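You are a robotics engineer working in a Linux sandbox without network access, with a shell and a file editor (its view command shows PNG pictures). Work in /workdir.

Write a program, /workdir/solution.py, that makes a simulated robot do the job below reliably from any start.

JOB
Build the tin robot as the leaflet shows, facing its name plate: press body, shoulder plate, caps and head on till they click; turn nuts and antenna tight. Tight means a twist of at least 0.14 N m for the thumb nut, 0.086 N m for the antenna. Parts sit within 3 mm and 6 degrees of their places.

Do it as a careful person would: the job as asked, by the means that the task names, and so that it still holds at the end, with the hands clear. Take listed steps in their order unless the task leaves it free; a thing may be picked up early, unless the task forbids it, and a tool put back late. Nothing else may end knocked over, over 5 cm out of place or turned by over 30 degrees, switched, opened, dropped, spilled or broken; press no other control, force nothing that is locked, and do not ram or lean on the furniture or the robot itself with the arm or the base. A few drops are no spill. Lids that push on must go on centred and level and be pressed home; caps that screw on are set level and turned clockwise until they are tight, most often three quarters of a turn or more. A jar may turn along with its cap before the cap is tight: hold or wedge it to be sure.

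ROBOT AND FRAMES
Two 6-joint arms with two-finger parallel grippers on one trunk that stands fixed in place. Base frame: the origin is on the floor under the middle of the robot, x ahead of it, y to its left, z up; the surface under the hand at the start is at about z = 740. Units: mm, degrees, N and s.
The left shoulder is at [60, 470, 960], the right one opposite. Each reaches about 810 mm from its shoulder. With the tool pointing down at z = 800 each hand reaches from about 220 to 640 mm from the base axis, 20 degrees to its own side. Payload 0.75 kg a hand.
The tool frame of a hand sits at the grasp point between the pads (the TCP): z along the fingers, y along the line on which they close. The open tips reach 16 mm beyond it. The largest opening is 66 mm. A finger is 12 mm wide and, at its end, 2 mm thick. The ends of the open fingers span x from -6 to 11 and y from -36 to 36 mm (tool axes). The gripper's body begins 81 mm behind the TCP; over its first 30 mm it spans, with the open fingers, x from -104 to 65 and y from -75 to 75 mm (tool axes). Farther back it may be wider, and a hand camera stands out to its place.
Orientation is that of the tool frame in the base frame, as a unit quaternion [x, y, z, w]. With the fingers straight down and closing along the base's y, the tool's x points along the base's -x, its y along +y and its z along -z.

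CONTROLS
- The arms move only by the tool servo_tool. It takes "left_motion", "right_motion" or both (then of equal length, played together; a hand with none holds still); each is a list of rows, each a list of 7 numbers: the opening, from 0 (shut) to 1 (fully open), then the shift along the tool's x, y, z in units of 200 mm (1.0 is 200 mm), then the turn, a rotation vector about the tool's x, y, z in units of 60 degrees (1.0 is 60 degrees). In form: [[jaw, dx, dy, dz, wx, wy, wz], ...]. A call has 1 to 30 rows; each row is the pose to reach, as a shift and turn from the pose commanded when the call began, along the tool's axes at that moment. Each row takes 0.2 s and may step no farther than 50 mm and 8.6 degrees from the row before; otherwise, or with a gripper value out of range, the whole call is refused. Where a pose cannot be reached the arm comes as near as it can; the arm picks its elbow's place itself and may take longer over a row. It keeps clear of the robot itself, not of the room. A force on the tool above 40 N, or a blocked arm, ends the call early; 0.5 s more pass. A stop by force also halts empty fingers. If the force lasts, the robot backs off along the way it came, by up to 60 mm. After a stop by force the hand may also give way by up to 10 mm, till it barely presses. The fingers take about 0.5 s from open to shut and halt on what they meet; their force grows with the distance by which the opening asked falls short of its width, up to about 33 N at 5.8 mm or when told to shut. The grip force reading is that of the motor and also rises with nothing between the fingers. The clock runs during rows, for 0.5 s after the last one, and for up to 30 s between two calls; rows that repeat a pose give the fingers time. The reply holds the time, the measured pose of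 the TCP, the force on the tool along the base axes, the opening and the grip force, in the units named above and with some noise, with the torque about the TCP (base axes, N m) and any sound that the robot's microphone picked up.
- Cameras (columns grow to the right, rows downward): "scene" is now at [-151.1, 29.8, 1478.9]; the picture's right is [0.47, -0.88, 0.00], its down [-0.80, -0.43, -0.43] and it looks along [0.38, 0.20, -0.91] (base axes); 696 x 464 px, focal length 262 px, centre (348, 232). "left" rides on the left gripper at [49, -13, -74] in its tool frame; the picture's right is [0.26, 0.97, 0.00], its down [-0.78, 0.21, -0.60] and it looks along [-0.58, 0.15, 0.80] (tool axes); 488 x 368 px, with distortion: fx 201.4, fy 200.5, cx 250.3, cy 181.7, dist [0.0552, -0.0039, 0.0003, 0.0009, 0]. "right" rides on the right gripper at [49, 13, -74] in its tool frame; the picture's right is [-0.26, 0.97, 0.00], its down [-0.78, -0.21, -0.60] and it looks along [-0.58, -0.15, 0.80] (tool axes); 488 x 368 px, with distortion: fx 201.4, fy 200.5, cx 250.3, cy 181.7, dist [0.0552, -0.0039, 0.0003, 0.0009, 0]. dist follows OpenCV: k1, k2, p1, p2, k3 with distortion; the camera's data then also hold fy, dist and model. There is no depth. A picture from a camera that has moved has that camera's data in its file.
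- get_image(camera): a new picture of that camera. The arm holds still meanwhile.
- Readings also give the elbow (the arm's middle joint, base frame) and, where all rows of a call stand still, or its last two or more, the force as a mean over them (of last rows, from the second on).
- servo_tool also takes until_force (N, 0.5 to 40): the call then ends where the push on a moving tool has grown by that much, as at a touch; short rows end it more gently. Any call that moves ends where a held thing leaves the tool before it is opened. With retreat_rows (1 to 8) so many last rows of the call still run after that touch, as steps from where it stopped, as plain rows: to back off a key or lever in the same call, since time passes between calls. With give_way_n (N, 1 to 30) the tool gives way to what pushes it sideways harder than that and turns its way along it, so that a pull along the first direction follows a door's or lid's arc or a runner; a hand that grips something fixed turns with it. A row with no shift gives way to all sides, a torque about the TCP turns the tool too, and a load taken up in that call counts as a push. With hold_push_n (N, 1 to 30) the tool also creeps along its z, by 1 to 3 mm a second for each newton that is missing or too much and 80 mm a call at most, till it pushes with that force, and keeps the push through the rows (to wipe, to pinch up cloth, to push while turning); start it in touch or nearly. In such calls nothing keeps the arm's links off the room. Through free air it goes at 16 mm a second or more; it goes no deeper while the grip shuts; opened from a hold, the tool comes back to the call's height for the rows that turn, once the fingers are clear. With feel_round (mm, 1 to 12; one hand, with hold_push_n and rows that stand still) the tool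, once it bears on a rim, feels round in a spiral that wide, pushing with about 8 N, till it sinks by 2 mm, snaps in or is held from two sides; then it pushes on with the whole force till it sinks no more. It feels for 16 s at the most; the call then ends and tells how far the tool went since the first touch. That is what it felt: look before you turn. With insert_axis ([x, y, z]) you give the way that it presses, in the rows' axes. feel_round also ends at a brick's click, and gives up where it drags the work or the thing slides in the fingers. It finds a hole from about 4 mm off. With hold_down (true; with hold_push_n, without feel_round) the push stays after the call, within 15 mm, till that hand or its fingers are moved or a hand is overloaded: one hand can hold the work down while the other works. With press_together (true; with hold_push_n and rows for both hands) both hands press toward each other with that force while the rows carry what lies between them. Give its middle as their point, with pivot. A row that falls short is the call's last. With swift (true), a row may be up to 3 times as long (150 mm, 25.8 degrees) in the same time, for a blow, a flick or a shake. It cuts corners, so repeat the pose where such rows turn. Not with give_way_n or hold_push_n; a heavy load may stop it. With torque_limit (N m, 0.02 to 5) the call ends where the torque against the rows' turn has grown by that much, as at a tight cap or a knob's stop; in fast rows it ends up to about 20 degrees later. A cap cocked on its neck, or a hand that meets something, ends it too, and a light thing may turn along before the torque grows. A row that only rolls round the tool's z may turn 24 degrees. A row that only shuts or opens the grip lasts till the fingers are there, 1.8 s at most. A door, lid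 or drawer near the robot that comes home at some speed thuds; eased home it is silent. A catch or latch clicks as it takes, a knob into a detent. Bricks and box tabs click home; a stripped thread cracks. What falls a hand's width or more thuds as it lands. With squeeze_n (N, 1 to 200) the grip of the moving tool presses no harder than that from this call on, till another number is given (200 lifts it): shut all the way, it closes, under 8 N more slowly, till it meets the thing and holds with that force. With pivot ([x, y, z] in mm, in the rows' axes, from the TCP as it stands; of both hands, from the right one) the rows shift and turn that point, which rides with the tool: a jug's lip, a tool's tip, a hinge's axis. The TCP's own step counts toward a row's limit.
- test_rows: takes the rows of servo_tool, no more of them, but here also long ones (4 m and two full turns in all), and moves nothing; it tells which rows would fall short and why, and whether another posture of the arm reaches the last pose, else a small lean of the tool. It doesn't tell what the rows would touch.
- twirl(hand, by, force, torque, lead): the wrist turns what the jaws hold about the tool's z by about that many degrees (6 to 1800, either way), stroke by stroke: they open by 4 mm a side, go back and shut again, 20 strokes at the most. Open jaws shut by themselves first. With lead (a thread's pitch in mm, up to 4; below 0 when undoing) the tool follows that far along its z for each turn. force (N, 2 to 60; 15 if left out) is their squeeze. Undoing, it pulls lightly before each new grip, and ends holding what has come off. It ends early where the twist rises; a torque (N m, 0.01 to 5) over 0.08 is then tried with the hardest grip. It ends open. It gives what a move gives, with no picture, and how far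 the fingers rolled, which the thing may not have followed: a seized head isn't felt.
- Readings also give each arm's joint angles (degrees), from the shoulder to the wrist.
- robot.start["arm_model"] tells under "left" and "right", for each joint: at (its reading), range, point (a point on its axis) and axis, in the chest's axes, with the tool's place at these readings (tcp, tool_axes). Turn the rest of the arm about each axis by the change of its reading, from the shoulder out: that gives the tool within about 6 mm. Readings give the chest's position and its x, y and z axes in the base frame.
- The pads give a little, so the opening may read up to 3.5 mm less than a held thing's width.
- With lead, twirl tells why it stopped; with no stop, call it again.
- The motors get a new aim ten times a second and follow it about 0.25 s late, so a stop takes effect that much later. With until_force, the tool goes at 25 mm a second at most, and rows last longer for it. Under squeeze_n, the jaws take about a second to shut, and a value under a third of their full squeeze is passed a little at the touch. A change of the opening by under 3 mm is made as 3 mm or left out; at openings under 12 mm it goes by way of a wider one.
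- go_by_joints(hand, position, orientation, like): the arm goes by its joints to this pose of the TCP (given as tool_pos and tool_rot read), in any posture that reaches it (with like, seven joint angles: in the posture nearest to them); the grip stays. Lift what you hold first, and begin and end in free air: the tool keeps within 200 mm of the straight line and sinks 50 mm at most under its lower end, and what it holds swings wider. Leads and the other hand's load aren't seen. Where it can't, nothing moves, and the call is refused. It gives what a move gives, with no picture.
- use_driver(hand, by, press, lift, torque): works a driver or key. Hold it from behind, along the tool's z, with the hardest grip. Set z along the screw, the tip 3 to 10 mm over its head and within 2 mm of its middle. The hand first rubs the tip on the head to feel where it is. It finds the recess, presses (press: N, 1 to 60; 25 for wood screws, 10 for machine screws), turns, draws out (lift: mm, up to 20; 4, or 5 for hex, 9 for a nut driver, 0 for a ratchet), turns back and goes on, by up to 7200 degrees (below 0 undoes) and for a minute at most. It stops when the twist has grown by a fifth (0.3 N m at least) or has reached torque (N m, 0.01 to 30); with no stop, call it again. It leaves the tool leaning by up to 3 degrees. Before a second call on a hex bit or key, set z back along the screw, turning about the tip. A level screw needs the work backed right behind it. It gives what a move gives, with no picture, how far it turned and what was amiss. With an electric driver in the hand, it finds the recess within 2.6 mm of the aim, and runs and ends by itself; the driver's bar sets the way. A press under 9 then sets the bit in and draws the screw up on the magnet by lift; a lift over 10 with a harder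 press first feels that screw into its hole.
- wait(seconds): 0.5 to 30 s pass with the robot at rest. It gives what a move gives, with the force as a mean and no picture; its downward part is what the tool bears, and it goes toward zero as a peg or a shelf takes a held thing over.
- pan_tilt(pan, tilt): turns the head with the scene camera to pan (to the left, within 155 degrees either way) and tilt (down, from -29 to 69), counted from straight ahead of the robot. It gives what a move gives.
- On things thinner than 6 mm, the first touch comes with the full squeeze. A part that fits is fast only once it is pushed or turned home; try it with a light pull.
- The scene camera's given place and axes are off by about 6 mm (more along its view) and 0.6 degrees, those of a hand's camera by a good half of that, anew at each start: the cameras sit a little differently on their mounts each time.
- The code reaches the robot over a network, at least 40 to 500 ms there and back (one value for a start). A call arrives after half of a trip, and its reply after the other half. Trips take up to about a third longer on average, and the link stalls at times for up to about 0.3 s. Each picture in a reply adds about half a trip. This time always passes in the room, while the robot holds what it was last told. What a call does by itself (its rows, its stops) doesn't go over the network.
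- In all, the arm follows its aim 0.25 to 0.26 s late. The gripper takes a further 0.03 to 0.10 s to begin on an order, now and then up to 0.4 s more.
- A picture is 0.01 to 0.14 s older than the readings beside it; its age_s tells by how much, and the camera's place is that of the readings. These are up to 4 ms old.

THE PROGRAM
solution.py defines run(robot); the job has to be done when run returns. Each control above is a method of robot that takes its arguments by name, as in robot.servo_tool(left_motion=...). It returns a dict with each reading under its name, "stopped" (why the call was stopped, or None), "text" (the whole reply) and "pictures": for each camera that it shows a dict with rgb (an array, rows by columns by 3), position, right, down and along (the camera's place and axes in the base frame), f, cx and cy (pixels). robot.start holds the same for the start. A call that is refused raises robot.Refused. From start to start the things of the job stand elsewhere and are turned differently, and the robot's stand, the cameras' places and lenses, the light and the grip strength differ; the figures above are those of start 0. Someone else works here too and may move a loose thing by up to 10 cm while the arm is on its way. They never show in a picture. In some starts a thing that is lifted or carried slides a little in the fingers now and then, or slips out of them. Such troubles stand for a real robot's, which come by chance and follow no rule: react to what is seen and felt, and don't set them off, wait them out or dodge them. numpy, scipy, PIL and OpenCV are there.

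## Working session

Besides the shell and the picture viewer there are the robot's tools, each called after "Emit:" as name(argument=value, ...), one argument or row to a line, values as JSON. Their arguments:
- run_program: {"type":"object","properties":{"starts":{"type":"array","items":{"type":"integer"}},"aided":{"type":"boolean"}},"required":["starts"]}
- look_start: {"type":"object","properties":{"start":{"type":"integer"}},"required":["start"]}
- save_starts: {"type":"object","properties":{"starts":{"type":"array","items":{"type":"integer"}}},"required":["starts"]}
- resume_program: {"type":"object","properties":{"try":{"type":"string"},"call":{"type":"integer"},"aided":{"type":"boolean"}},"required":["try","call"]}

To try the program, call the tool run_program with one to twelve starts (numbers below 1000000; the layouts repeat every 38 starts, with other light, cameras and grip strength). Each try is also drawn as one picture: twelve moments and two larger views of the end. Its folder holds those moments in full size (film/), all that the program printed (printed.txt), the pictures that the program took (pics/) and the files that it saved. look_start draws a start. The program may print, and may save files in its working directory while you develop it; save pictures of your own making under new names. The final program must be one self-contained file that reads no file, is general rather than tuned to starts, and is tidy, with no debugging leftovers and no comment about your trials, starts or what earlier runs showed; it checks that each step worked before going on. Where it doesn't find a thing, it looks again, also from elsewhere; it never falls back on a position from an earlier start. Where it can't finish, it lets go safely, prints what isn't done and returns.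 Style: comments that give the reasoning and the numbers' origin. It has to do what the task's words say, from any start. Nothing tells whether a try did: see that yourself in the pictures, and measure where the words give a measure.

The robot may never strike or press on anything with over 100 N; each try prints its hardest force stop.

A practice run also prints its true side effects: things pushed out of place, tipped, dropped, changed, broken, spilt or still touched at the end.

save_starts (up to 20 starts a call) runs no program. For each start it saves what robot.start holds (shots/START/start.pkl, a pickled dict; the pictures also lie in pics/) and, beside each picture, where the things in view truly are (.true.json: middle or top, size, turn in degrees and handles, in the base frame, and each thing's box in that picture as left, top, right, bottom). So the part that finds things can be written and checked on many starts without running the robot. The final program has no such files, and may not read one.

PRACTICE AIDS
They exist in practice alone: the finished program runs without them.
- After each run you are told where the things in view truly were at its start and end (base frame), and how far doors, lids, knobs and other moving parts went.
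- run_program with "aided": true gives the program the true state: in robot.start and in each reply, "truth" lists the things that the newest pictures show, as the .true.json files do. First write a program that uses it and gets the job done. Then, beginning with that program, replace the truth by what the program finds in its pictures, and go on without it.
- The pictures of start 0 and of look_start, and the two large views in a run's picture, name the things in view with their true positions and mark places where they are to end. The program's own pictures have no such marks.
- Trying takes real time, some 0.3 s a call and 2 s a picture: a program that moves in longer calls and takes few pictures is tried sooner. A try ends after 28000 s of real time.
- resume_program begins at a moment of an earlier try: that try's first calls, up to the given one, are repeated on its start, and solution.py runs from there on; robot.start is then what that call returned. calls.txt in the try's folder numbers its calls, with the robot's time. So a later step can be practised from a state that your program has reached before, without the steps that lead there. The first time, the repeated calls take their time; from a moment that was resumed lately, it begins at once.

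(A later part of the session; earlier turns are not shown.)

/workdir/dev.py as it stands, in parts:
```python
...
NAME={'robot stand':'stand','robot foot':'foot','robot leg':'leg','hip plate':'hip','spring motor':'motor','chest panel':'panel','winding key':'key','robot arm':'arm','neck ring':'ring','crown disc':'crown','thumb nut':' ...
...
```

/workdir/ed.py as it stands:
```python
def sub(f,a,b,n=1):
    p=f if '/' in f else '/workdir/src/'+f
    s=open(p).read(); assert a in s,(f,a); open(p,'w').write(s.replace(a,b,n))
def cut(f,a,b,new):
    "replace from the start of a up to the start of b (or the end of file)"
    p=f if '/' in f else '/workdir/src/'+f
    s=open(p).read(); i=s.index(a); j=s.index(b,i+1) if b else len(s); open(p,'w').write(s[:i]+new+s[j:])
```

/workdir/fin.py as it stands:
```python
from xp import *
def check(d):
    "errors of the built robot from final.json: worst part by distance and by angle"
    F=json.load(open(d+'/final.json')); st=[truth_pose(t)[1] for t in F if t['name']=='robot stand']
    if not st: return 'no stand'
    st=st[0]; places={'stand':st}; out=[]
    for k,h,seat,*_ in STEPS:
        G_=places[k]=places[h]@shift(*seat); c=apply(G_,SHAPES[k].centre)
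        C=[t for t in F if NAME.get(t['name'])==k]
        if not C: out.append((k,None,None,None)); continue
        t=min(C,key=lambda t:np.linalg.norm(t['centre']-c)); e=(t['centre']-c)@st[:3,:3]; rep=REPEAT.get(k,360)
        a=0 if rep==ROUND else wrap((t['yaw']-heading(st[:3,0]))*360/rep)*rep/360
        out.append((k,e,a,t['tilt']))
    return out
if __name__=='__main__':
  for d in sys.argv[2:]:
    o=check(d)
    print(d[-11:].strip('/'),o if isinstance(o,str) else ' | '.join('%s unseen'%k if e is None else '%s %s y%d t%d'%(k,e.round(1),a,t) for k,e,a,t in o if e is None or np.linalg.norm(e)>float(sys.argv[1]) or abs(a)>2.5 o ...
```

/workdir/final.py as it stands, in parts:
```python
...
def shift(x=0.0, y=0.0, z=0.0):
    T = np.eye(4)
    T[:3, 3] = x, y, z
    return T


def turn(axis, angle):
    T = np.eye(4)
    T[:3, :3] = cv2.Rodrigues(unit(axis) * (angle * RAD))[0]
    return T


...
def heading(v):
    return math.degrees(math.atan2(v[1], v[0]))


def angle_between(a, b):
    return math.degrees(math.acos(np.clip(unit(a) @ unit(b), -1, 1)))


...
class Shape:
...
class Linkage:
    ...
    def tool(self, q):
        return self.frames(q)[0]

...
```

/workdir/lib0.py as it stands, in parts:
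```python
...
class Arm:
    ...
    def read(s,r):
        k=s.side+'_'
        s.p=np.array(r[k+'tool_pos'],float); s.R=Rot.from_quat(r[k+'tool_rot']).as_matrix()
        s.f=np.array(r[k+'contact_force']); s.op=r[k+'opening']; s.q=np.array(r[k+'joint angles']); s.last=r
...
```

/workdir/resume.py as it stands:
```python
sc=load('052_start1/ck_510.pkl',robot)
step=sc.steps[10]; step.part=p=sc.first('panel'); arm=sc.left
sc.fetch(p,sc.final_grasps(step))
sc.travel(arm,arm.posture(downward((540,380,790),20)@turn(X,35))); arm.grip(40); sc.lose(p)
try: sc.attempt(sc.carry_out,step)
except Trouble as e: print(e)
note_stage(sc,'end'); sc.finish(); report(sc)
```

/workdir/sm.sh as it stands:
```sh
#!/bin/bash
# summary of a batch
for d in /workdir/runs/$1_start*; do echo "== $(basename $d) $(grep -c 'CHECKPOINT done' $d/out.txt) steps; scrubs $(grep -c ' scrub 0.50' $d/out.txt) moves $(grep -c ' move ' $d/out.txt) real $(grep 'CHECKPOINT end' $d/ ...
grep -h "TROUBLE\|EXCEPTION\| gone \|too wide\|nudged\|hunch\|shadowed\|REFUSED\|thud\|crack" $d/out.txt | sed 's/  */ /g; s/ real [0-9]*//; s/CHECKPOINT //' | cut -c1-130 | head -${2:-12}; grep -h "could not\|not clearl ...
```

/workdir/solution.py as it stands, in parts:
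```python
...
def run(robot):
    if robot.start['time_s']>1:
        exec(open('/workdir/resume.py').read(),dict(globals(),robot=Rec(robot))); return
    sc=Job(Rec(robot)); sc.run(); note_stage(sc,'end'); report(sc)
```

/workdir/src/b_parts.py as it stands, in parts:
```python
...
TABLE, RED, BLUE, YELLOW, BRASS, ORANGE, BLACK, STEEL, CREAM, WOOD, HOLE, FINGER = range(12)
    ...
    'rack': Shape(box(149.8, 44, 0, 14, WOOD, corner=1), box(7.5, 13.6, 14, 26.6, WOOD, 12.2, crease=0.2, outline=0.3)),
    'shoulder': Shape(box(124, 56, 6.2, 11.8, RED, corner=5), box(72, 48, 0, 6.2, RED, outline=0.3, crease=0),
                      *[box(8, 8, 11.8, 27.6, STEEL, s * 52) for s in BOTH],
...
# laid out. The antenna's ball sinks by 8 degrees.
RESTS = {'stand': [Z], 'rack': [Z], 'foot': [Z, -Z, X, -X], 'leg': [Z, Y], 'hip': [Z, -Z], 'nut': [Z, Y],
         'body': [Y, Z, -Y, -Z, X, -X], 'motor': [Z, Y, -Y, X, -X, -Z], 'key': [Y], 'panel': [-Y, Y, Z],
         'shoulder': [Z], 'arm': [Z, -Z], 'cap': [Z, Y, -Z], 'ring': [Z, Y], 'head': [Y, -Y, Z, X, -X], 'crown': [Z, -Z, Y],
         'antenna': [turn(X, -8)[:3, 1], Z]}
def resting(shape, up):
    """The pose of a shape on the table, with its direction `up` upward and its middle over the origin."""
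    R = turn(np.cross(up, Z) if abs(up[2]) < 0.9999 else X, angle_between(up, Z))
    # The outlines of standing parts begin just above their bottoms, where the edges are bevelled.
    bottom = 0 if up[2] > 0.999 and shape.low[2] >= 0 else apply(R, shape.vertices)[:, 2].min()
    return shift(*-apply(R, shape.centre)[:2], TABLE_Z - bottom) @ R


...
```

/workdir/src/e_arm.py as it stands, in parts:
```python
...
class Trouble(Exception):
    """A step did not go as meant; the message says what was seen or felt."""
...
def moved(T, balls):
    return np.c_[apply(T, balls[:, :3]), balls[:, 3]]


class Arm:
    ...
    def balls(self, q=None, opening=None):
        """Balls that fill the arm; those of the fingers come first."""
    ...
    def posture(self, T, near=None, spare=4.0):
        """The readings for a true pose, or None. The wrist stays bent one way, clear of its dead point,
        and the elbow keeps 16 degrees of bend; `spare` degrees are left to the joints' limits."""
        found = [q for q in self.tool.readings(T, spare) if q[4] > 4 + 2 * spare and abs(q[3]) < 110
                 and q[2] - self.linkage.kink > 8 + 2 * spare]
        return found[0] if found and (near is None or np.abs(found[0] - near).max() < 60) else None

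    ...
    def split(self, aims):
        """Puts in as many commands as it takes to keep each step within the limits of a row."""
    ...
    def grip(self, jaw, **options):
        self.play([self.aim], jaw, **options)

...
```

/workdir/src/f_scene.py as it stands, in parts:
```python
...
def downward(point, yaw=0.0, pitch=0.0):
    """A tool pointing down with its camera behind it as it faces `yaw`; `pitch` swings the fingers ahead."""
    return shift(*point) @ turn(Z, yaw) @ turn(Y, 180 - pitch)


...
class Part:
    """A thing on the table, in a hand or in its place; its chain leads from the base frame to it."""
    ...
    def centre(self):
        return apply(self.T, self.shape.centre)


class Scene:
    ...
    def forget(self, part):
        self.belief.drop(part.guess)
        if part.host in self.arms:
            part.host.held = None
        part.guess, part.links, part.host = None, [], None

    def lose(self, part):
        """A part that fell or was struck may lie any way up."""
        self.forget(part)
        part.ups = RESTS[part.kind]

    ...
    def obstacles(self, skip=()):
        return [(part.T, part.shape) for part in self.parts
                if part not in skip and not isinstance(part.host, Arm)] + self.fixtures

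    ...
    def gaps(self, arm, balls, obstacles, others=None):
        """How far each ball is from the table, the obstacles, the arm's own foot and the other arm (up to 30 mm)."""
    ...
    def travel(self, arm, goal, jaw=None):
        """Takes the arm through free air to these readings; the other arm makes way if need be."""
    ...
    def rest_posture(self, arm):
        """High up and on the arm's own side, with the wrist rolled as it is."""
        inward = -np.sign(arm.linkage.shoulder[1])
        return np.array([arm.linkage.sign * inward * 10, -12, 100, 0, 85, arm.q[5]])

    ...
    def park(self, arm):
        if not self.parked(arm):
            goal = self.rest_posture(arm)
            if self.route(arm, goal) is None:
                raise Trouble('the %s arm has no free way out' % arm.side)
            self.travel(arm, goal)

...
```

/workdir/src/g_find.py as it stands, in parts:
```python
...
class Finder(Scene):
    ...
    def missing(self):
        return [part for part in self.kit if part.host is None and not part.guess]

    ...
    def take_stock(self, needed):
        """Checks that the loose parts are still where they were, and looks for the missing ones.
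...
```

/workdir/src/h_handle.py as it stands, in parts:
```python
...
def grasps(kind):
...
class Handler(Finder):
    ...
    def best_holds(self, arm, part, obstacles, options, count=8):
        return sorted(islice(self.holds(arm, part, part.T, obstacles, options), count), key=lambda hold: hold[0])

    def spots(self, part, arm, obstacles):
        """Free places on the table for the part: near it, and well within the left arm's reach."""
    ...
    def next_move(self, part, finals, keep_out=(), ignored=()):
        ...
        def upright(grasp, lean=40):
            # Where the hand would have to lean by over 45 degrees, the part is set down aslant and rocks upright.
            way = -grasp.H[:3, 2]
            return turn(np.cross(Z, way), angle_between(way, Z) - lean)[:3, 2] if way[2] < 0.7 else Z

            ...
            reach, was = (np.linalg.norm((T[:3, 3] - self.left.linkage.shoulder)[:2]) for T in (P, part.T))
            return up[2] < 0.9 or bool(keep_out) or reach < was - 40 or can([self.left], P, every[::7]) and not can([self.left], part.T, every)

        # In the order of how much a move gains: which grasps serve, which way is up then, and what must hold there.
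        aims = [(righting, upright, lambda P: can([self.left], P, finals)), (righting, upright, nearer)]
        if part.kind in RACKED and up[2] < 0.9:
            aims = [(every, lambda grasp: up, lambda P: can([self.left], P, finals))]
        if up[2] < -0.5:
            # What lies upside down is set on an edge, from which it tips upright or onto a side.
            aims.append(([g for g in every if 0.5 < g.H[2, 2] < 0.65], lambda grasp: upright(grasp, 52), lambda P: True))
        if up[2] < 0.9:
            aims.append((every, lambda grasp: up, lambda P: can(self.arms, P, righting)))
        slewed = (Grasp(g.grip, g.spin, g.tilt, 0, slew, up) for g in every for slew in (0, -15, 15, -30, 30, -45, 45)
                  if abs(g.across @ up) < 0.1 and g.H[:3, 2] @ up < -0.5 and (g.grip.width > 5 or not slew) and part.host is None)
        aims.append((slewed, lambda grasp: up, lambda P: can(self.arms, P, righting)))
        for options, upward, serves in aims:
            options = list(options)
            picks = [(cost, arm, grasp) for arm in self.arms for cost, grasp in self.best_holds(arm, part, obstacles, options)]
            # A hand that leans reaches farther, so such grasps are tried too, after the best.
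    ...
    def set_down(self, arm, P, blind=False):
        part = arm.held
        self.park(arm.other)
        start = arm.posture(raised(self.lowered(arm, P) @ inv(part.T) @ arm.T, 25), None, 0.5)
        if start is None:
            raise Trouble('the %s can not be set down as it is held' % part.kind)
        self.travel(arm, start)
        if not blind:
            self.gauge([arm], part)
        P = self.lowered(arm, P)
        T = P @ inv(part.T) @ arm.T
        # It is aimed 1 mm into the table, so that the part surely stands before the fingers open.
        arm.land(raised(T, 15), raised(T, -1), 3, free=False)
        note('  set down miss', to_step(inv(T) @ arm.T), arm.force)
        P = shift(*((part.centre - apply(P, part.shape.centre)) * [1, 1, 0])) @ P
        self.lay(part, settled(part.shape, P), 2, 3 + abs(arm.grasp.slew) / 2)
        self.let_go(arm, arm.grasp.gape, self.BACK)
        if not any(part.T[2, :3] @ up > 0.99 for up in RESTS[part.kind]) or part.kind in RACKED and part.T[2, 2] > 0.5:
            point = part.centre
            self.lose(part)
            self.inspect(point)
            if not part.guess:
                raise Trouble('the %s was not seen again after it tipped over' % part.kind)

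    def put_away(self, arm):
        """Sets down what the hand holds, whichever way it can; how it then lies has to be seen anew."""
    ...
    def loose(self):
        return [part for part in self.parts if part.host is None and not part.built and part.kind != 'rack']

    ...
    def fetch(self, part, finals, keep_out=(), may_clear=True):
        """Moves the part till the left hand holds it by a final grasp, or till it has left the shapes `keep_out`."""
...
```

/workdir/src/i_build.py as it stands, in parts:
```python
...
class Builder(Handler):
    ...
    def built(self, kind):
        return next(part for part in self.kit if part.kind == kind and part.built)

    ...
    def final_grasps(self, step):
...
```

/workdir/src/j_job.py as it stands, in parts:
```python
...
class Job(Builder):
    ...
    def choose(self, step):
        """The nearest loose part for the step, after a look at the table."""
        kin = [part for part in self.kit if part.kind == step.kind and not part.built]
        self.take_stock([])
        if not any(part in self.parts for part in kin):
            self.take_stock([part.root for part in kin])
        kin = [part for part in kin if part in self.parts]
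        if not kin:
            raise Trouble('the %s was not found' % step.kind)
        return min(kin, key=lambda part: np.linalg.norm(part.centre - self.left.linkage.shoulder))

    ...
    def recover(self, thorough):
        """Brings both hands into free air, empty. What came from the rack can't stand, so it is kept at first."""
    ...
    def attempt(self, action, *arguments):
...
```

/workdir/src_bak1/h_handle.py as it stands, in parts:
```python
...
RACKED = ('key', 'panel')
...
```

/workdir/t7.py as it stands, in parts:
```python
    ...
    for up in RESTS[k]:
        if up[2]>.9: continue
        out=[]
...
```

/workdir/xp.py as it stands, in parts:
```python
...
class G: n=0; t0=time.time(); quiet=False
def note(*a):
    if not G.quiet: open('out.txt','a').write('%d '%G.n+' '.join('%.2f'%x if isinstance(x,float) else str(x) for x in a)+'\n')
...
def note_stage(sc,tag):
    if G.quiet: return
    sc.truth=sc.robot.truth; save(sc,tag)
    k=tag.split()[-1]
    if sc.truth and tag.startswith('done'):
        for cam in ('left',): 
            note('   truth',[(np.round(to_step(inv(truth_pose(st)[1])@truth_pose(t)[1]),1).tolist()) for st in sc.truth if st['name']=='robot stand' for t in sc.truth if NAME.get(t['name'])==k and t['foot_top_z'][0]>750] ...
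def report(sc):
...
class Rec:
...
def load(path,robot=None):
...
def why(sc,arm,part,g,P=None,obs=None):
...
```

```bash
cd /workdir; cat > t6.py <<'E'
from xp import *
G.quiet=True
sc=load('056_start13/ck_468.pkl'); sc.forget(sc.left.held)
for p in sc.loose(): sc.forget(p)
sc.right.tool.q=sc.rest_posture(sc.right)
print(sc.built('stand').centre)
for k in ('foot','motor','cap','crown'):
    p=Part(k); sc.kit.append(p)
    sc.lay(p,shift(450,480)@turn(Z,70)@resting(p.shape,-Z))
    opts=[g for g in grasps(k) if 0.5<g.H[2,2]<0.65]
    obs=sc.obstacles([p]); H=sc.best_holds(sc.left,p,obs,opts)
    print(k,len(opts),[(g.grip.centre[2],g.spin,g.tilt) for _,g in H])
    if not H: print([why(sc,sc.left,p,g) for g in opts[:6]])
    for _,g in H[:2]:
        way=-g.H[:3,2]; up=turn(np.cross(Z,way),angle_between(way,Z)-52)[:3,2]; spot=sc.spots(p,sc.left,obs)[0]
        print('  ',spot,[why(sc,sc.left,p,g,shift(*spot)@turn(Z,yaw)@resting(p.shape,up)) for yaw in range(0,360,60)])
    sc.forget(p); sc.kit.pop()
E
python t6.py
```

```text
[370.8  205.75 791.26]
foot 8 [(np.float64(9.0), 0, 130), (np.float64(9.0), 180, 130), (np.float64(9.0), 180, 130)]
   [455. 480.] ['ik2', 'low 12.4 self 4.9 fix 30.0 tab -7.8', 'low 12.4 self 4.9 fix 30.0 tab -7.8', 'ik', 'low 12.4 self 4.9 fix 30.0 tab -7.8', 'low 12.4 self 4.9 panel -18.4 rack -9.5 fix 30.0 tab -7.8']
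   [455. 480.] ['low 24.7 self 11.1 fix 30.0 tab 4.4', 'ik', 'ik', 'low 24.7 self 11.1 fix 30.0 tab 4.4', 'low 24.7 self 11.1 fix 30.0 tab 4.4', 'low 24.7 self 11.1 fix 30.0 tab 4.4']
motor 16 [(np.float64(17.0), 180, 130), (np.float64(17.0), 0, 130), (np.float64(17.0), 180, 130)]
   [455. 480.] ['ik', 'low 16.0 self 11.1 fix 30.0 tab -4.2', 'low 16.0 self 11.1 panel -15.1 rack -5.9 fix 30.0 tab -4.2', 'ik2', 'low 16.0 self 11.1 fix 30.0 tab -4.2', 'low 16.0 self 11.1 fix 30.0 tab -4.2']
   [455. 480.] ['ik2', 'low 16.0 self 11.1 fix 30.0 tab -4.2', 'low 16.0 self 11.1 fix 30.0 tab -4.2', 'ik', 'low 16.0 self 11.1 fix 30.0 tab -4.2', 'low 16.0 self 11.1 panel -15.1 rack -5.9 fix 30.0 tab -4.2']
cap 48 [(np.float64(6.5), 30, 130), (np.float64(6.5), 285, 130), (np.float64(6.5), 45, 130), (np.float64(6.5), 60, 130), (np.float64(6.5), 255, 130), (np.float64(6.5), 75, 130), (np.float64(6.5), 240, 130), (np.float64(6.5), 270, 130)]
   [455. 480.] ['low 6.9 self 11.2 panel -24.2 rack -15.0 fix 30.0 tab -13.4', 'ik2', 'low 6.9 self 11.2 fix 30.0 tab -13.4', 'low 6.9 self 11.2 fix 30.0 tab -13.4', 'ik', 'low 6.9 self 11.2 body 4.0 fix 30.0 tab -13.4']
   [455. 480.] ['ik', 'low 6.9 self 11.2 stand -0.4 body -9.1 fix 30.0 tab -13.4', 'low 6.9 self 11.2 rack 0.3 fix 30.0 tab -13.4', 'ik2', 'low 6.9 self 11.2 fix 30.0 tab -13.4', 'low 6.9 self 11.2 fix 30.0 tab -13.4']
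crown 96 [(np.float64(3.5), 30, 130), (np.float64(3.5), 285, 130), (np.float64(3.5), 45, 130), (np.float64(3.5), 60, 130), (np.float64(3.5), 75, 130), (np.float64(3.5), 240, 130), (np.float64(3.5), 255, 130), (np.float64(3.5), 270, 130)]
   [455. 480.] ['low 11.3 self 11.2 panel -20.0 rack -10.6 fix 30.0 tab -8.9', 'ik2', 'low 11.3 self 11.2 fix 30.0 tab -8.9', 'low 11.3 self 11.2 fix 30.0 tab -8.9', 'ik', 'low 11.3 self 11.2 body 5.5 fix 30.0 tab -8.9']
   [455. 480.] ['ik', 'low 11.3 self 11.2 stand 4.1 body -7.0 fix 30.0 tab -8.9', 'low 11.3 self 11.2 rack 2.1 fix 30.0 tab -8.9', 'ik2', 'low 11.3 self 11.2 fix 30.0 tab -8.9', 'low 11.3 self 11.2 fix 30.0 tab -8.9']
```

```bash
cd /workdir; python - <<'E'
from ed import *
f='src/h_handle.py'
sub(f,'''            # What lies upside down is set on an edge, from which it tips upright or onto a side.
            aims.append(([g for g in every if 0.5 < g.H[2, 2] < 0.65], lambda grasp: upright(grasp, 52), lambda P: True))
''','''            # What lies upside down is first set on its side; what can't stand there, aslant on an edge, to tip upright.
            lean = 52 if len(RESTS[part.kind]) == 2 else 40
            aims.append(([g for g in every if 0.5 < g.H[2, 2] < 0.65], lambda grasp: upright(grasp, lean), lambda P: True))
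''')
sub('src/b_parts.py',"'foot': [Z, -Z, X, -X],","'foot': [Z, -Z, X, -X],")
E
sed -i 's/if up\[2\]>.9: continue/if up[2]>-.9: continue/' t7.py; python t7.py foot hip motor & python t7.py arm cap crown; wait
cat > e4.py <<'E'
# drop test: run with the kinds given by the start number
def droptest(sc,kinds,seed):
    rng=np.random.default_rng(seed); t0=time.time()
    sc.attempt(sc.set_up)
    for k in kinds:
        if time.time()-t0>2700: break
        step=next(s for s in sc.steps if s.kind==k)
        try:
            def get():
                step.part=sc.choose(step); sc.fetch(step.part,sc.final_grasps(step))
            if not any(p.kind==k for p in sc.parts): continue
            sc.TRIES=3; sc.attempt(get); p=step.part; arm=sc.left
            for t in range(30):
                spot=sc.spots(p,arm,sc.obstacles())[rng.integers(6)]
                q=arm.posture(downward((*spot,740+rng.uniform(70,170)),heading(np.r_[spot,0]-arm.linkage.shoulder)+rng.uniform(-90,90),rng.uniform(-40,40))@turn(X,rng.uniform(-30,30)))
                if q is not None and sc.gaps(arm,np.r_[arm.balls(q),moved(arm.tool.at(q)[0],sc.load(arm))],sc.obstacles()).min()>12: break
            sc.travel(arm,q); arm.grip(66); h=arm.T[2,3]-740; sc.robot.wait(seconds=2); sc.lose(p); sc.park(arm); sc.robot.get_image(camera='scene')
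            tt=[t for t in sc.robot.truth if NAME.get(t['name'])==k]
            note('DROP',k,'h %.0f'%h,spot,[(t['centre'],t['yaw'],t['tilt']) for t in tt]); n0=G.n
            def again():
                sc.take_stock([]); 
                if p not in sc.parts: sc.take_stock([p])
                if p not in sc.parts: raise Trouble('not found')
                note('  believed',k,p.centre,p.T[2,:3]); sc.fetch(p,sc.final_grasps(step))
            sc.attempt(again)
            tt=[t for t in sc.robot.truth if NAME.get(t['name'])==k and t['centre'][2]>770]
            note('RECOVERED',k,'calls',G.n-n0,'believed yaw %.0f'%heading(p.T[:3,0]),[(t['centre'],t['yaw'],t['tilt']) for t in tt])
            sc.put_away(arm)
        except Trouble as e:
            note('FAILED',k,e)
            try: sc.recover(True)
            except Trouble as e: note('FAILED recover',e)
            for p in sc.missing():
                if p.kind==k:
                    sc.kit.remove(p); tt=[t for t in sc.robot.truth if NAME.get(t['name'])==k]
                    for t in tt:
                        if not any(np.linalg.norm(o.centre-t['centre'])<15 for o in sc.parts): sc.fixtures.append((shift(*t['centre'][:2],740),Shape(rod(2*p.shape.radius,0,t['foot_top_z'][1]-740,BLACK))))
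                    break
E
cat > devsol.py <<'E'
import sys; sys.path.insert(0,'/workdir')
from xp import *
def run(robot):
    if robot.start['time_s']>1:
        exec(open('/workdir/resume.py').read(),dict(globals(),robot=Rec(robot))); return
    sc=Job(Rec(robot)); n=int(os.getcwd().split('start')[-1])
    if 1000<=n<2000:
        exec(open('/workdir/e4.py').read(),globals())
        K=['leg','cap','motor','foot','crown','arm','head','nut','antenna','hip','body','ring','shoulder']; k=(n*7)%13
        droptest(sc,(K[k:]+K[:k])*2,n)
    else: sc.run()
    note_stage(sc,'end'); report(sc)
E
cp devsol.py solution.py; sed -n 1,12p src/g_find.py >/dev/null; grep -n "self.fixtures" src/g_find.py
```

```text
foot [-0. -0. -1.] ['r130>89 tip 0s', 'l130>89 l90>89 l50>10 ok 0s', 'l130>89 tip 0s']
hip [-0. -0. -1.] ['r130>77 tip 0s', 'l130>77 tip 0s', 'FAIL 11s']
motor [-0. -0. -1.] ['l130>89 r50>10 ok 0s', 'l130>89 l90>89 l50>10 ok 0s', 'l130>89 l90>89 l50>10 ok 0s']
arm [-0. -0. -1.] ['r130>77 tip 0s', 'FAIL 11s', 'l130>77 tip 0s']
cap [-0. -0. -1.] ['l130>89 tip 0s', 'l130>89 tip 0s', 'l130>89 tip 0s']
crown [-0. -0. -1.] ['l130>89 tip 0s', 'l130>89 tip 0s', 'l130>89 tip 0s']
214:        behind = (view.paint(self.fixtures[:2], margin=15.0) >= 0) & grown(opened(~opened(view.green, 5), 35), 3)
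317:        self.fixtures[1:] = [(shift(slope * y + offset, y, TABLE_Z) @ turn(Z, -heading([1, slope])), LEAFLET)]
325:        note('scene', to_step(self.scene_error), self.fixtures[1][0][:2, 3])
327:        note('leaflet', self.fixtures[1][0][:2, 3])
377:        self.fixtures.append(self.UNKNOWN)
389:            self.fixtures.pop()
```

```bash
cd /workdir; python - <<'E'
from ed import *
f='src/h_handle.py'
sub(f,"if not any(part.T[2, :3] @ up > 0.99 for up in RESTS[part.kind]) or part.kind in RACKED and part.T[2, 2] > 0.5:","if 0.17 < part.T[2, 2] < (1.1 if part.kind in RACKED else 0.9):")
E
grep -n "0.17 < part.T" -B3 -A6 src/h_handle.py; python -c "import xp" && cmp devsol.py solution.py && ls runs | tail -3; python -c "
for n in (1003,1004,1009,1010): print(n,n%38,(n*7)%13)"
```

```text
329-        P = shift(*((part.centre - apply(P, part.shape.centre)) * [1, 1, 0])) @ P
330-        self.lay(part, settled(part.shape, P), 2, 3 + abs(arm.grasp.slew) / 2)
331-        self.let_go(arm, arm.grasp.gape, self.BACK)
332:        if 0.17 < part.T[2, 2] < (1.1 if part.kind in RACKED else 0.9):
333-            point = part.centre
334-            self.lose(part)
335-            self.inspect(point)
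336-            if not part.guess:
337-                raise Trouble('the %s was not seen again after it tipped over' % part.kind)
338-
058_start0
058_start1
058_start2
1003 15 1
1004 16 8
1009 21 4
1010 22 11
```

Emit:
run_program(
  starts=[13,21,1003,1004],
  aided=true,
)

```text
start 13: the program ran to its end; ended at 1678 s after 1106 calls; force stops 0; side effects: none; picture: runs/059_start13/film.png
truly, at the start (base frame, mm): robot stand middle [455.0, -45.0, 790.0], turned 91.0 degrees; robot foot middle [330.0, 108.0, 748.0], turned -13.0 degrees; robot leg middle [616.0, 7.0, 763.0], turned 118.0 degrees; robot foot middle [457.0, 298.0, 748.0], turned -106.0 degrees; robot leg middle [450.0, 91.0, 763.0], turned 52.0 degrees; hip plate middle [346.0, 263.0, 745.0], turned 138.0 degrees; spring motor middle [442.0, 398.0, 757.0], turned -124.0 degrees; chest panel middle [554.0, 291.0, 761.0], turned -81.0 degrees; winding key middle [565.0, 218.0, 763.0], turned -81.0 degrees; robot arm middle [451.0, -481.0, 748.0], turned -44.0 degrees; robot arm middle [464.0, -243.0, 748.0], turned 19.0 degrees; neck ring middle [397.0, -282.0, 745.0], turned -180.0 degrees; crown disc middle [688.0, -158.0, 745.0], turned -32.0 degrees; thumb nut middle [606.0, -111.0, 747.0], turned 7.0 degrees; thumb nut middle [369.0, -59.0, 747.0], turned 150.0 degrees; robot body middle [574.0, 430.0, 768.0], turned -29.0 degrees
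truly, at the end (base frame, mm): robot stand middle [381.0, 237.0, 790.0], turned 115.0 degrees; robot foot middle [396.0, 220.0, 764.0], turned 115.0 degrees; robot leg middle [366.0, 254.0, 795.0], turned 4.0 degrees; robot foot middle [377.0, 259.0, 764.0], turned 115.0 degrees; robot leg middle [385.0, 215.0, 795.0], turned 47.0 degrees; hip plate middle [376.0, 235.0, 823.0], turned 115.0 degrees; spring motor middle [442.0, 398.0, 757.0], turned -124.0 degrees; chest panel middle [554.0, 291.0, 761.0], turned -81.0 degrees; winding key middle [565.0, 218.0, 763.0], turned -81.0 degrees; robot arm middle [451.0, -481.0, 748.0], turned -44.0 degrees; robot arm middle [464.0, -243.0, 748.0], turned 19.0 degrees; neck ring middle [397.0, -282.0, 745.0], turned -180.0 degrees; crown disc middle [688.0, -158.0, 745.0], turned -32.0 degrees; thumb nut middle [366.0, 254.0, 836.0], turned 49.0 degrees; thumb nut middle [385.0, 214.0, 836.0], turned 102.0 degrees; robot body middle [574.0, 430.0, 768.0], turned -29.0 degrees
Trouble: the leg is not where it was.
Trouble: the nut does not get tight.
Trouble: the nut does not get tight.
Trouble: the nut does not get tight.
Trouble: the nut does not get tight.
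Trouble: the nut does not get tight.
Trouble: the nut does not get tight.
Trouble: the nut does not get tight.
Giving up, as it failed 7 times over. Not done: nut, body, motor, key, panel, shoulder, arm, arm, cap, cap, ring, head, crown, antenna.

start 21: the program ran to its end; ended at 1815 s after 1030 calls; force stops 0; side effects: none; picture: runs/059_start21/film.png
truly, at the start (base frame, mm): robot stand middle [514.0, 200.0, 790.0], turned -90.0 degrees; robot foot middle [566.0, 84.0, 748.0], turned -6.0 degrees; robot leg middle [317.0, 620.0, 763.0], turned -53.0 degrees; robot foot middle [408.0, 166.0, 748.0], turned 34.0 degrees; robot leg middle [304.0, 259.0, 763.0], turned 33.0 degrees; hip plate middle [491.0, 389.0, 745.0], turned -102.0 degrees; spring motor middle [399.0, 357.0, 757.0], turned 102.0 degrees; chest panel middle [644.0, 391.0, 761.0], turned -94.0 degrees; winding key middle [639.0, 317.0, 763.0], turned -94.0 degrees; robot arm middle [481.0, -275.0, 748.0], turned -167.0 degrees; robot arm middle [633.0, -14.0, 748.0], turned 168.0 degrees; neck ring middle [651.0, 85.0, 745.0], turned -113.0 degrees; crown disc middle [398.0, -202.0, 745.0], turned 121.0 degrees; thumb nut middle [508.0, 484.0, 747.0], turned 65.0 degrees; thumb nut middle [362.0, 279.0, 747.0], turned -97.0 degrees; robot body middle [501.0, 640.0, 768.0], turned -41.0 degrees
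truly, at the end (base frame, mm): robot stand middle [392.0, 244.0, 790.0], turned -28.0 degrees; robot foot middle [408.0, 228.0, 764.0], turned -28.0 degrees; robot leg middle [375.0, 259.0, 795.0], turned 58.0 degrees; robot foot middle [370.0, 249.0, 764.0], turned -28.0 degrees; hip plate middle [395.0, 249.0, 823.0], turned 152.0 degrees; chest panel middle [384.0, 229.0, 869.0], turned -27.0 degrees; robot arm middle [425.0, 196.0, 909.0], turned -28.0 degrees; robot arm middle [336.0, 242.0, 909.0], turned -25.0 degrees; crown disc middle [395.0, 249.0, 955.0], turned 140.0 degrees; robot body middle [395.0, 249.0, 859.0], turned -27.0 degrees; shoulder plate middle [395.0, 249.0, 907.0], turned -27.0 degrees; shoulder cap middle [350.0, 272.0, 925.0], turned -13.0 degrees; shoulder cap middle [440.0, 225.0, 925.0], turned 60.0 degrees; robot head middle [395.0, 249.0, 940.0], turned -25.0 degrees; antenna middle [395.0, 249.0, 983.0], turned -18.0 degrees; slotted parts holder middle [643.0, 351.0, 753.0], turned -95.0 degrees
Trouble: the body does not click.
The robot is built.

start 1003: the program crashed; ended at 208 s after 114 calls; force stops 0; side effects: none; picture: runs/059_start1003/film.png
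truly, at the start (base frame, mm): robot stand middle [537.0, 31.0, 790.0], turned 10.0 degrees; robot foot middle [383.0, 148.0, 748.0], turned -103.0 degrees; robot leg middle [620.0, 189.0, 763.0], turned 90.0 degrees; robot foot middle [405.0, 450.0, 748.0], turned 166.0 degrees; robot leg middle [603.0, 257.0, 763.0], turned -163.0 degrees; hip plate middle [399.0, 347.0, 745.0], turned 51.0 degrees; spring motor middle [404.0, 228.0, 757.0], turned 111.0 degrees; chest panel middle [527.0, 228.0, 761.0], turned -88.0 degrees; winding key middle [530.0, 154.0, 763.0], turned -88.0 degrees; robot arm middle [627.0, -286.0, 748.0], turned 88.0 degrees; robot arm middle [472.0, -366.0, 748.0], turned -22.0 degrees; neck ring middle [540.0, -76.0, 745.0], turned -113.0 degrees; crown disc middle [313.0, -349.0, 745.0], turned 18.0 degrees; thumb nut middle [673.0, -135.0, 747.0], turned 35.0 degrees; thumb nut middle [460.0, 480.0, 747.0], turned -78.0 degrees; robot body middle [384.0, -8.0, 768.0], turned 166.0 degrees
truly, at the end (base frame, mm): robot stand middle [415.0, 167.0, 790.0], turned -29.0 degrees; robot foot middle [565.0, 346.0, 748.0], turned -20.0 degrees; robot leg middle [620.0, 189.0, 763.0], turned 90.0 degrees; robot foot middle [405.0, 450.0, 748.0], turned 166.0 degrees; robot leg middle [603.0, 257.0, 763.0], turned -163.0 degrees; hip plate middle [548.0, 454.0, 745.0], turned 0.0 degrees; spring motor middle [489.0, 364.0, 757.0], turned 80.0 degrees; chest panel middle [542.0, 286.0, 761.0], turned -110.0 degrees; winding key middle [517.0, 215.0, 763.0], turned -110.0 degrees; robot arm middle [627.0, -286.0, 748.0], turned 88.0 degrees; robot arm middle [472.0, -366.0, 748.0], turned -22.0 degrees; neck ring middle [312.0, 62.0,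 745.0], turned -117.0 degrees; crown disc middle [313.0, -349.0, 745.0], turned 18.0 degrees; thumb nut middle [673.0, -135.0, 747.0], turned 35.0 degrees; thumb nut middle [460.0, 480.0, 747.0], turned -78.0 degrees; robot body middle [384.0, -8.0, 768.0], turned 166.0 degrees
Traceback (most recent call last):
  File "solution.py", line 10, in run
    droptest(sc,(K[k:]+K[:k])*2,n)
    ~~~~~~~~^^^^^^^^^^^^^^^^^^^^^^
  File "<string>", line 12, in droptest
  File "/workdir/src/j_job.py", line 107, in attempt
    return action(*arguments)
  File "<string>", line 10, in get
  File "/workdir/src/i_build.py", line 200, in final_grasps
    and serves(g.grip, g.spin % REPEAT.get(step.kind, 360), g.tilt)]
        ~~~~~~^^^^^^^^^^^^^^^^^^^^^^^^^^^^^^^^^^^^^^^^^^^^^^^^^^^^^
  File "/workdir/src/i_build.py", line 196, in serves
    return self.best_spin(step, Grasp(grip, spin, tilt).H, grip, 3.5) is not None
           ~~~~~~~~~~~~~~^^^^^^^^^^^^^^^^^^^^^^^^^^^^^^^^^^^^^^^^^^^^
  File "/workdir/src/i_build.py", line 190, in best_spin
    options = [(self.stroke(step, H, grip, spin, spare), spin) for spin in range(0, 360, REPEAT.get(step.kind, 360))]
                ~~~~~~~~~~~^^^^^^^^^^^^^^^^^^^^^^^^^^^^
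  File "/workdir/src/i_build.py", line 178, in stroke
    way.append(arm.posture(self.goal(step, distance, spin) @ H, way[-1] if way else None, spare))
                           ~~~~~~~~~^^^^^^^^^^^^^^^^^^^^^^
  File "/workdir/src/i_build.py", line 170, in goal
    return self.built(step.host).T @ shift(*(-step.way * distance)) @ step.seat @ turn(Z, spin)
           ~~~~~~~~~~^^^^^^^^^^^
  File "/workdir/src/i_build.py", line 54, in built
    return next(part for part in self.kit if part.kind == kind and part.built)
StopIteration

start 1004: the program crashed; ended at 303 s after 168 calls; force stops 0; side effects: none; picture: runs/059_start1004/film.png
truly, at the start (base frame, mm): robot stand middle [514.0, 8.0, 790.0], turned 4.0 degrees; robot foot middle [584.0, 195.0, 748.0], turned 165.0 degrees; robot leg middle [479.0, -92.0, 763.0], turned -62.0 degrees; robot foot middle [414.0, 238.0, 748.0], turned 107.0 degrees; robot leg middle [571.0, 373.0, 763.0], turned 167.0 degrees; hip plate middle [379.0, 333.0, 745.0], turned 101.0 degrees; spring motor middle [705.0, 397.0, 757.0], turned 93.0 degrees; chest panel middle [494.0, 261.0, 761.0], turned -92.0 degrees; winding key middle [492.0, 187.0, 763.0], turned -92.0 degrees; robot arm middle [295.0, -68.0, 748.0], turned -14.0 degrees; robot arm middle [385.0, -224.0, 748.0], turned 94.0 degrees; neck ring middle [398.0, -141.0, 745.0], turned -95.0 degrees; crown disc middle [303.0, 42.0, 745.0], turned -143.0 degrees; thumb nut middle [310.0, 133.0, 747.0], turned -85.0 degrees; thumb nut middle [257.0, 257.0, 747.0], turned -103.0 degrees; robot body middle [452.0, 438.0, 768.0], turned 14.0 degrees
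truly, at the end (base frame, mm): robot stand middle [357.0, 203.0, 790.0], turned -58.0 degrees; robot foot middle [584.0, 195.0, 748.0], turned 165.0 degrees; robot leg middle [346.0, 434.0, 763.0], turned -134.0 degrees; robot foot middle [394.0, 526.0, 748.0], turned -160.0 degrees; robot leg middle [571.0, 373.0, 763.0], turned 167.0 degrees; hip plate middle [451.0, 612.0, 745.0], turned -160.0 degrees; spring motor middle [705.0, 397.0, 757.0], turned 93.0 degrees; chest panel middle [494.0, 261.0, 761.0], turned -92.0 degrees; winding key middle [492.0, 187.0, 763.0], turned -92.0 degrees; robot arm middle [295.0, -68.0, 748.0], turned -14.0 degrees; robot arm middle [385.0, -224.0, 748.0], turned 94.0 degrees; neck ring middle [398.0, -141.0, 745.0], turned -95.0 degrees; crown disc middle [470.0, 342.0, 745.0], turned -104.0 degrees; thumb nut middle [302.0, 299.0, 747.0], turned -63.0 degrees; thumb nut middle [257.0, 257.0, 747.0], turned -103.0 degrees; robot body middle [452.0, 438.0, 768.0], turned 14.0 degrees
Traceback (most recent call last):
  File "solution.py", line 10, in run
    droptest(sc,(K[k:]+K[:k])*2,n)
    ~~~~~~~~^^^^^^^^^^^^^^^^^^^^^^
  File "<string>", line 12, in droptest
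  File "/workdir/src/j_job.py", line 107, in attempt
    return action(*arguments)
  File "<string>", line 10, in get
  File "/workdir/src/i_build.py", line 200, in final_grasps
    and serves(g.grip, g.spin % REPEAT.get(step.kind, 360), g.tilt)]
        ~~~~~~^^^^^^^^^^^^^^^^^^^^^^^^^^^^^^^^^^^^^^^^^^^^^^^^^^^^^
  File "/workdir/src/i_build.py", line 196, in serves
    return self.best_spin(step, Grasp(grip, spin, tilt).H, grip, 3.5) is not None
           ~~~~~~~~~~~~~~^^^^^^^^^^^^^^^^^^^^^^^^^^^^^^^^^^^^^^^^^^^^
  File "/workdir/src/i_build.py", line 190, in best_spin
    options = [(self.stroke(step, H, grip, spin, spare), spin) for spin in range(0, 360, REPEAT.get(step.kind, 360))]
                ~~~~~~~~~~~^^^^^^^^^^^^^^^^^^^^^^^^^^^^
  File "/workdir/src/i_build.py", line 178, in stroke
    way.append(arm.posture(self.goal(step, distance, spin) @ H, way[-1] if way else None, spare))
                           ~~~~~~~~~^^^^^^^^^^^^^^^^^^^^^^
  File "/workdir/src/i_build.py", line 170, in goal
    return self.built(step.host).T @ shift(*(-step.way * distance)) @ step.seat @ turn(Z, spin)
           ~~~~~~~~~~^^^^^^^^^^^
  File "/workdir/src/i_build.py", line 54, in built
    return next(part for part in self.kit if part.kind == kind and part.built)
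StopIteration
```

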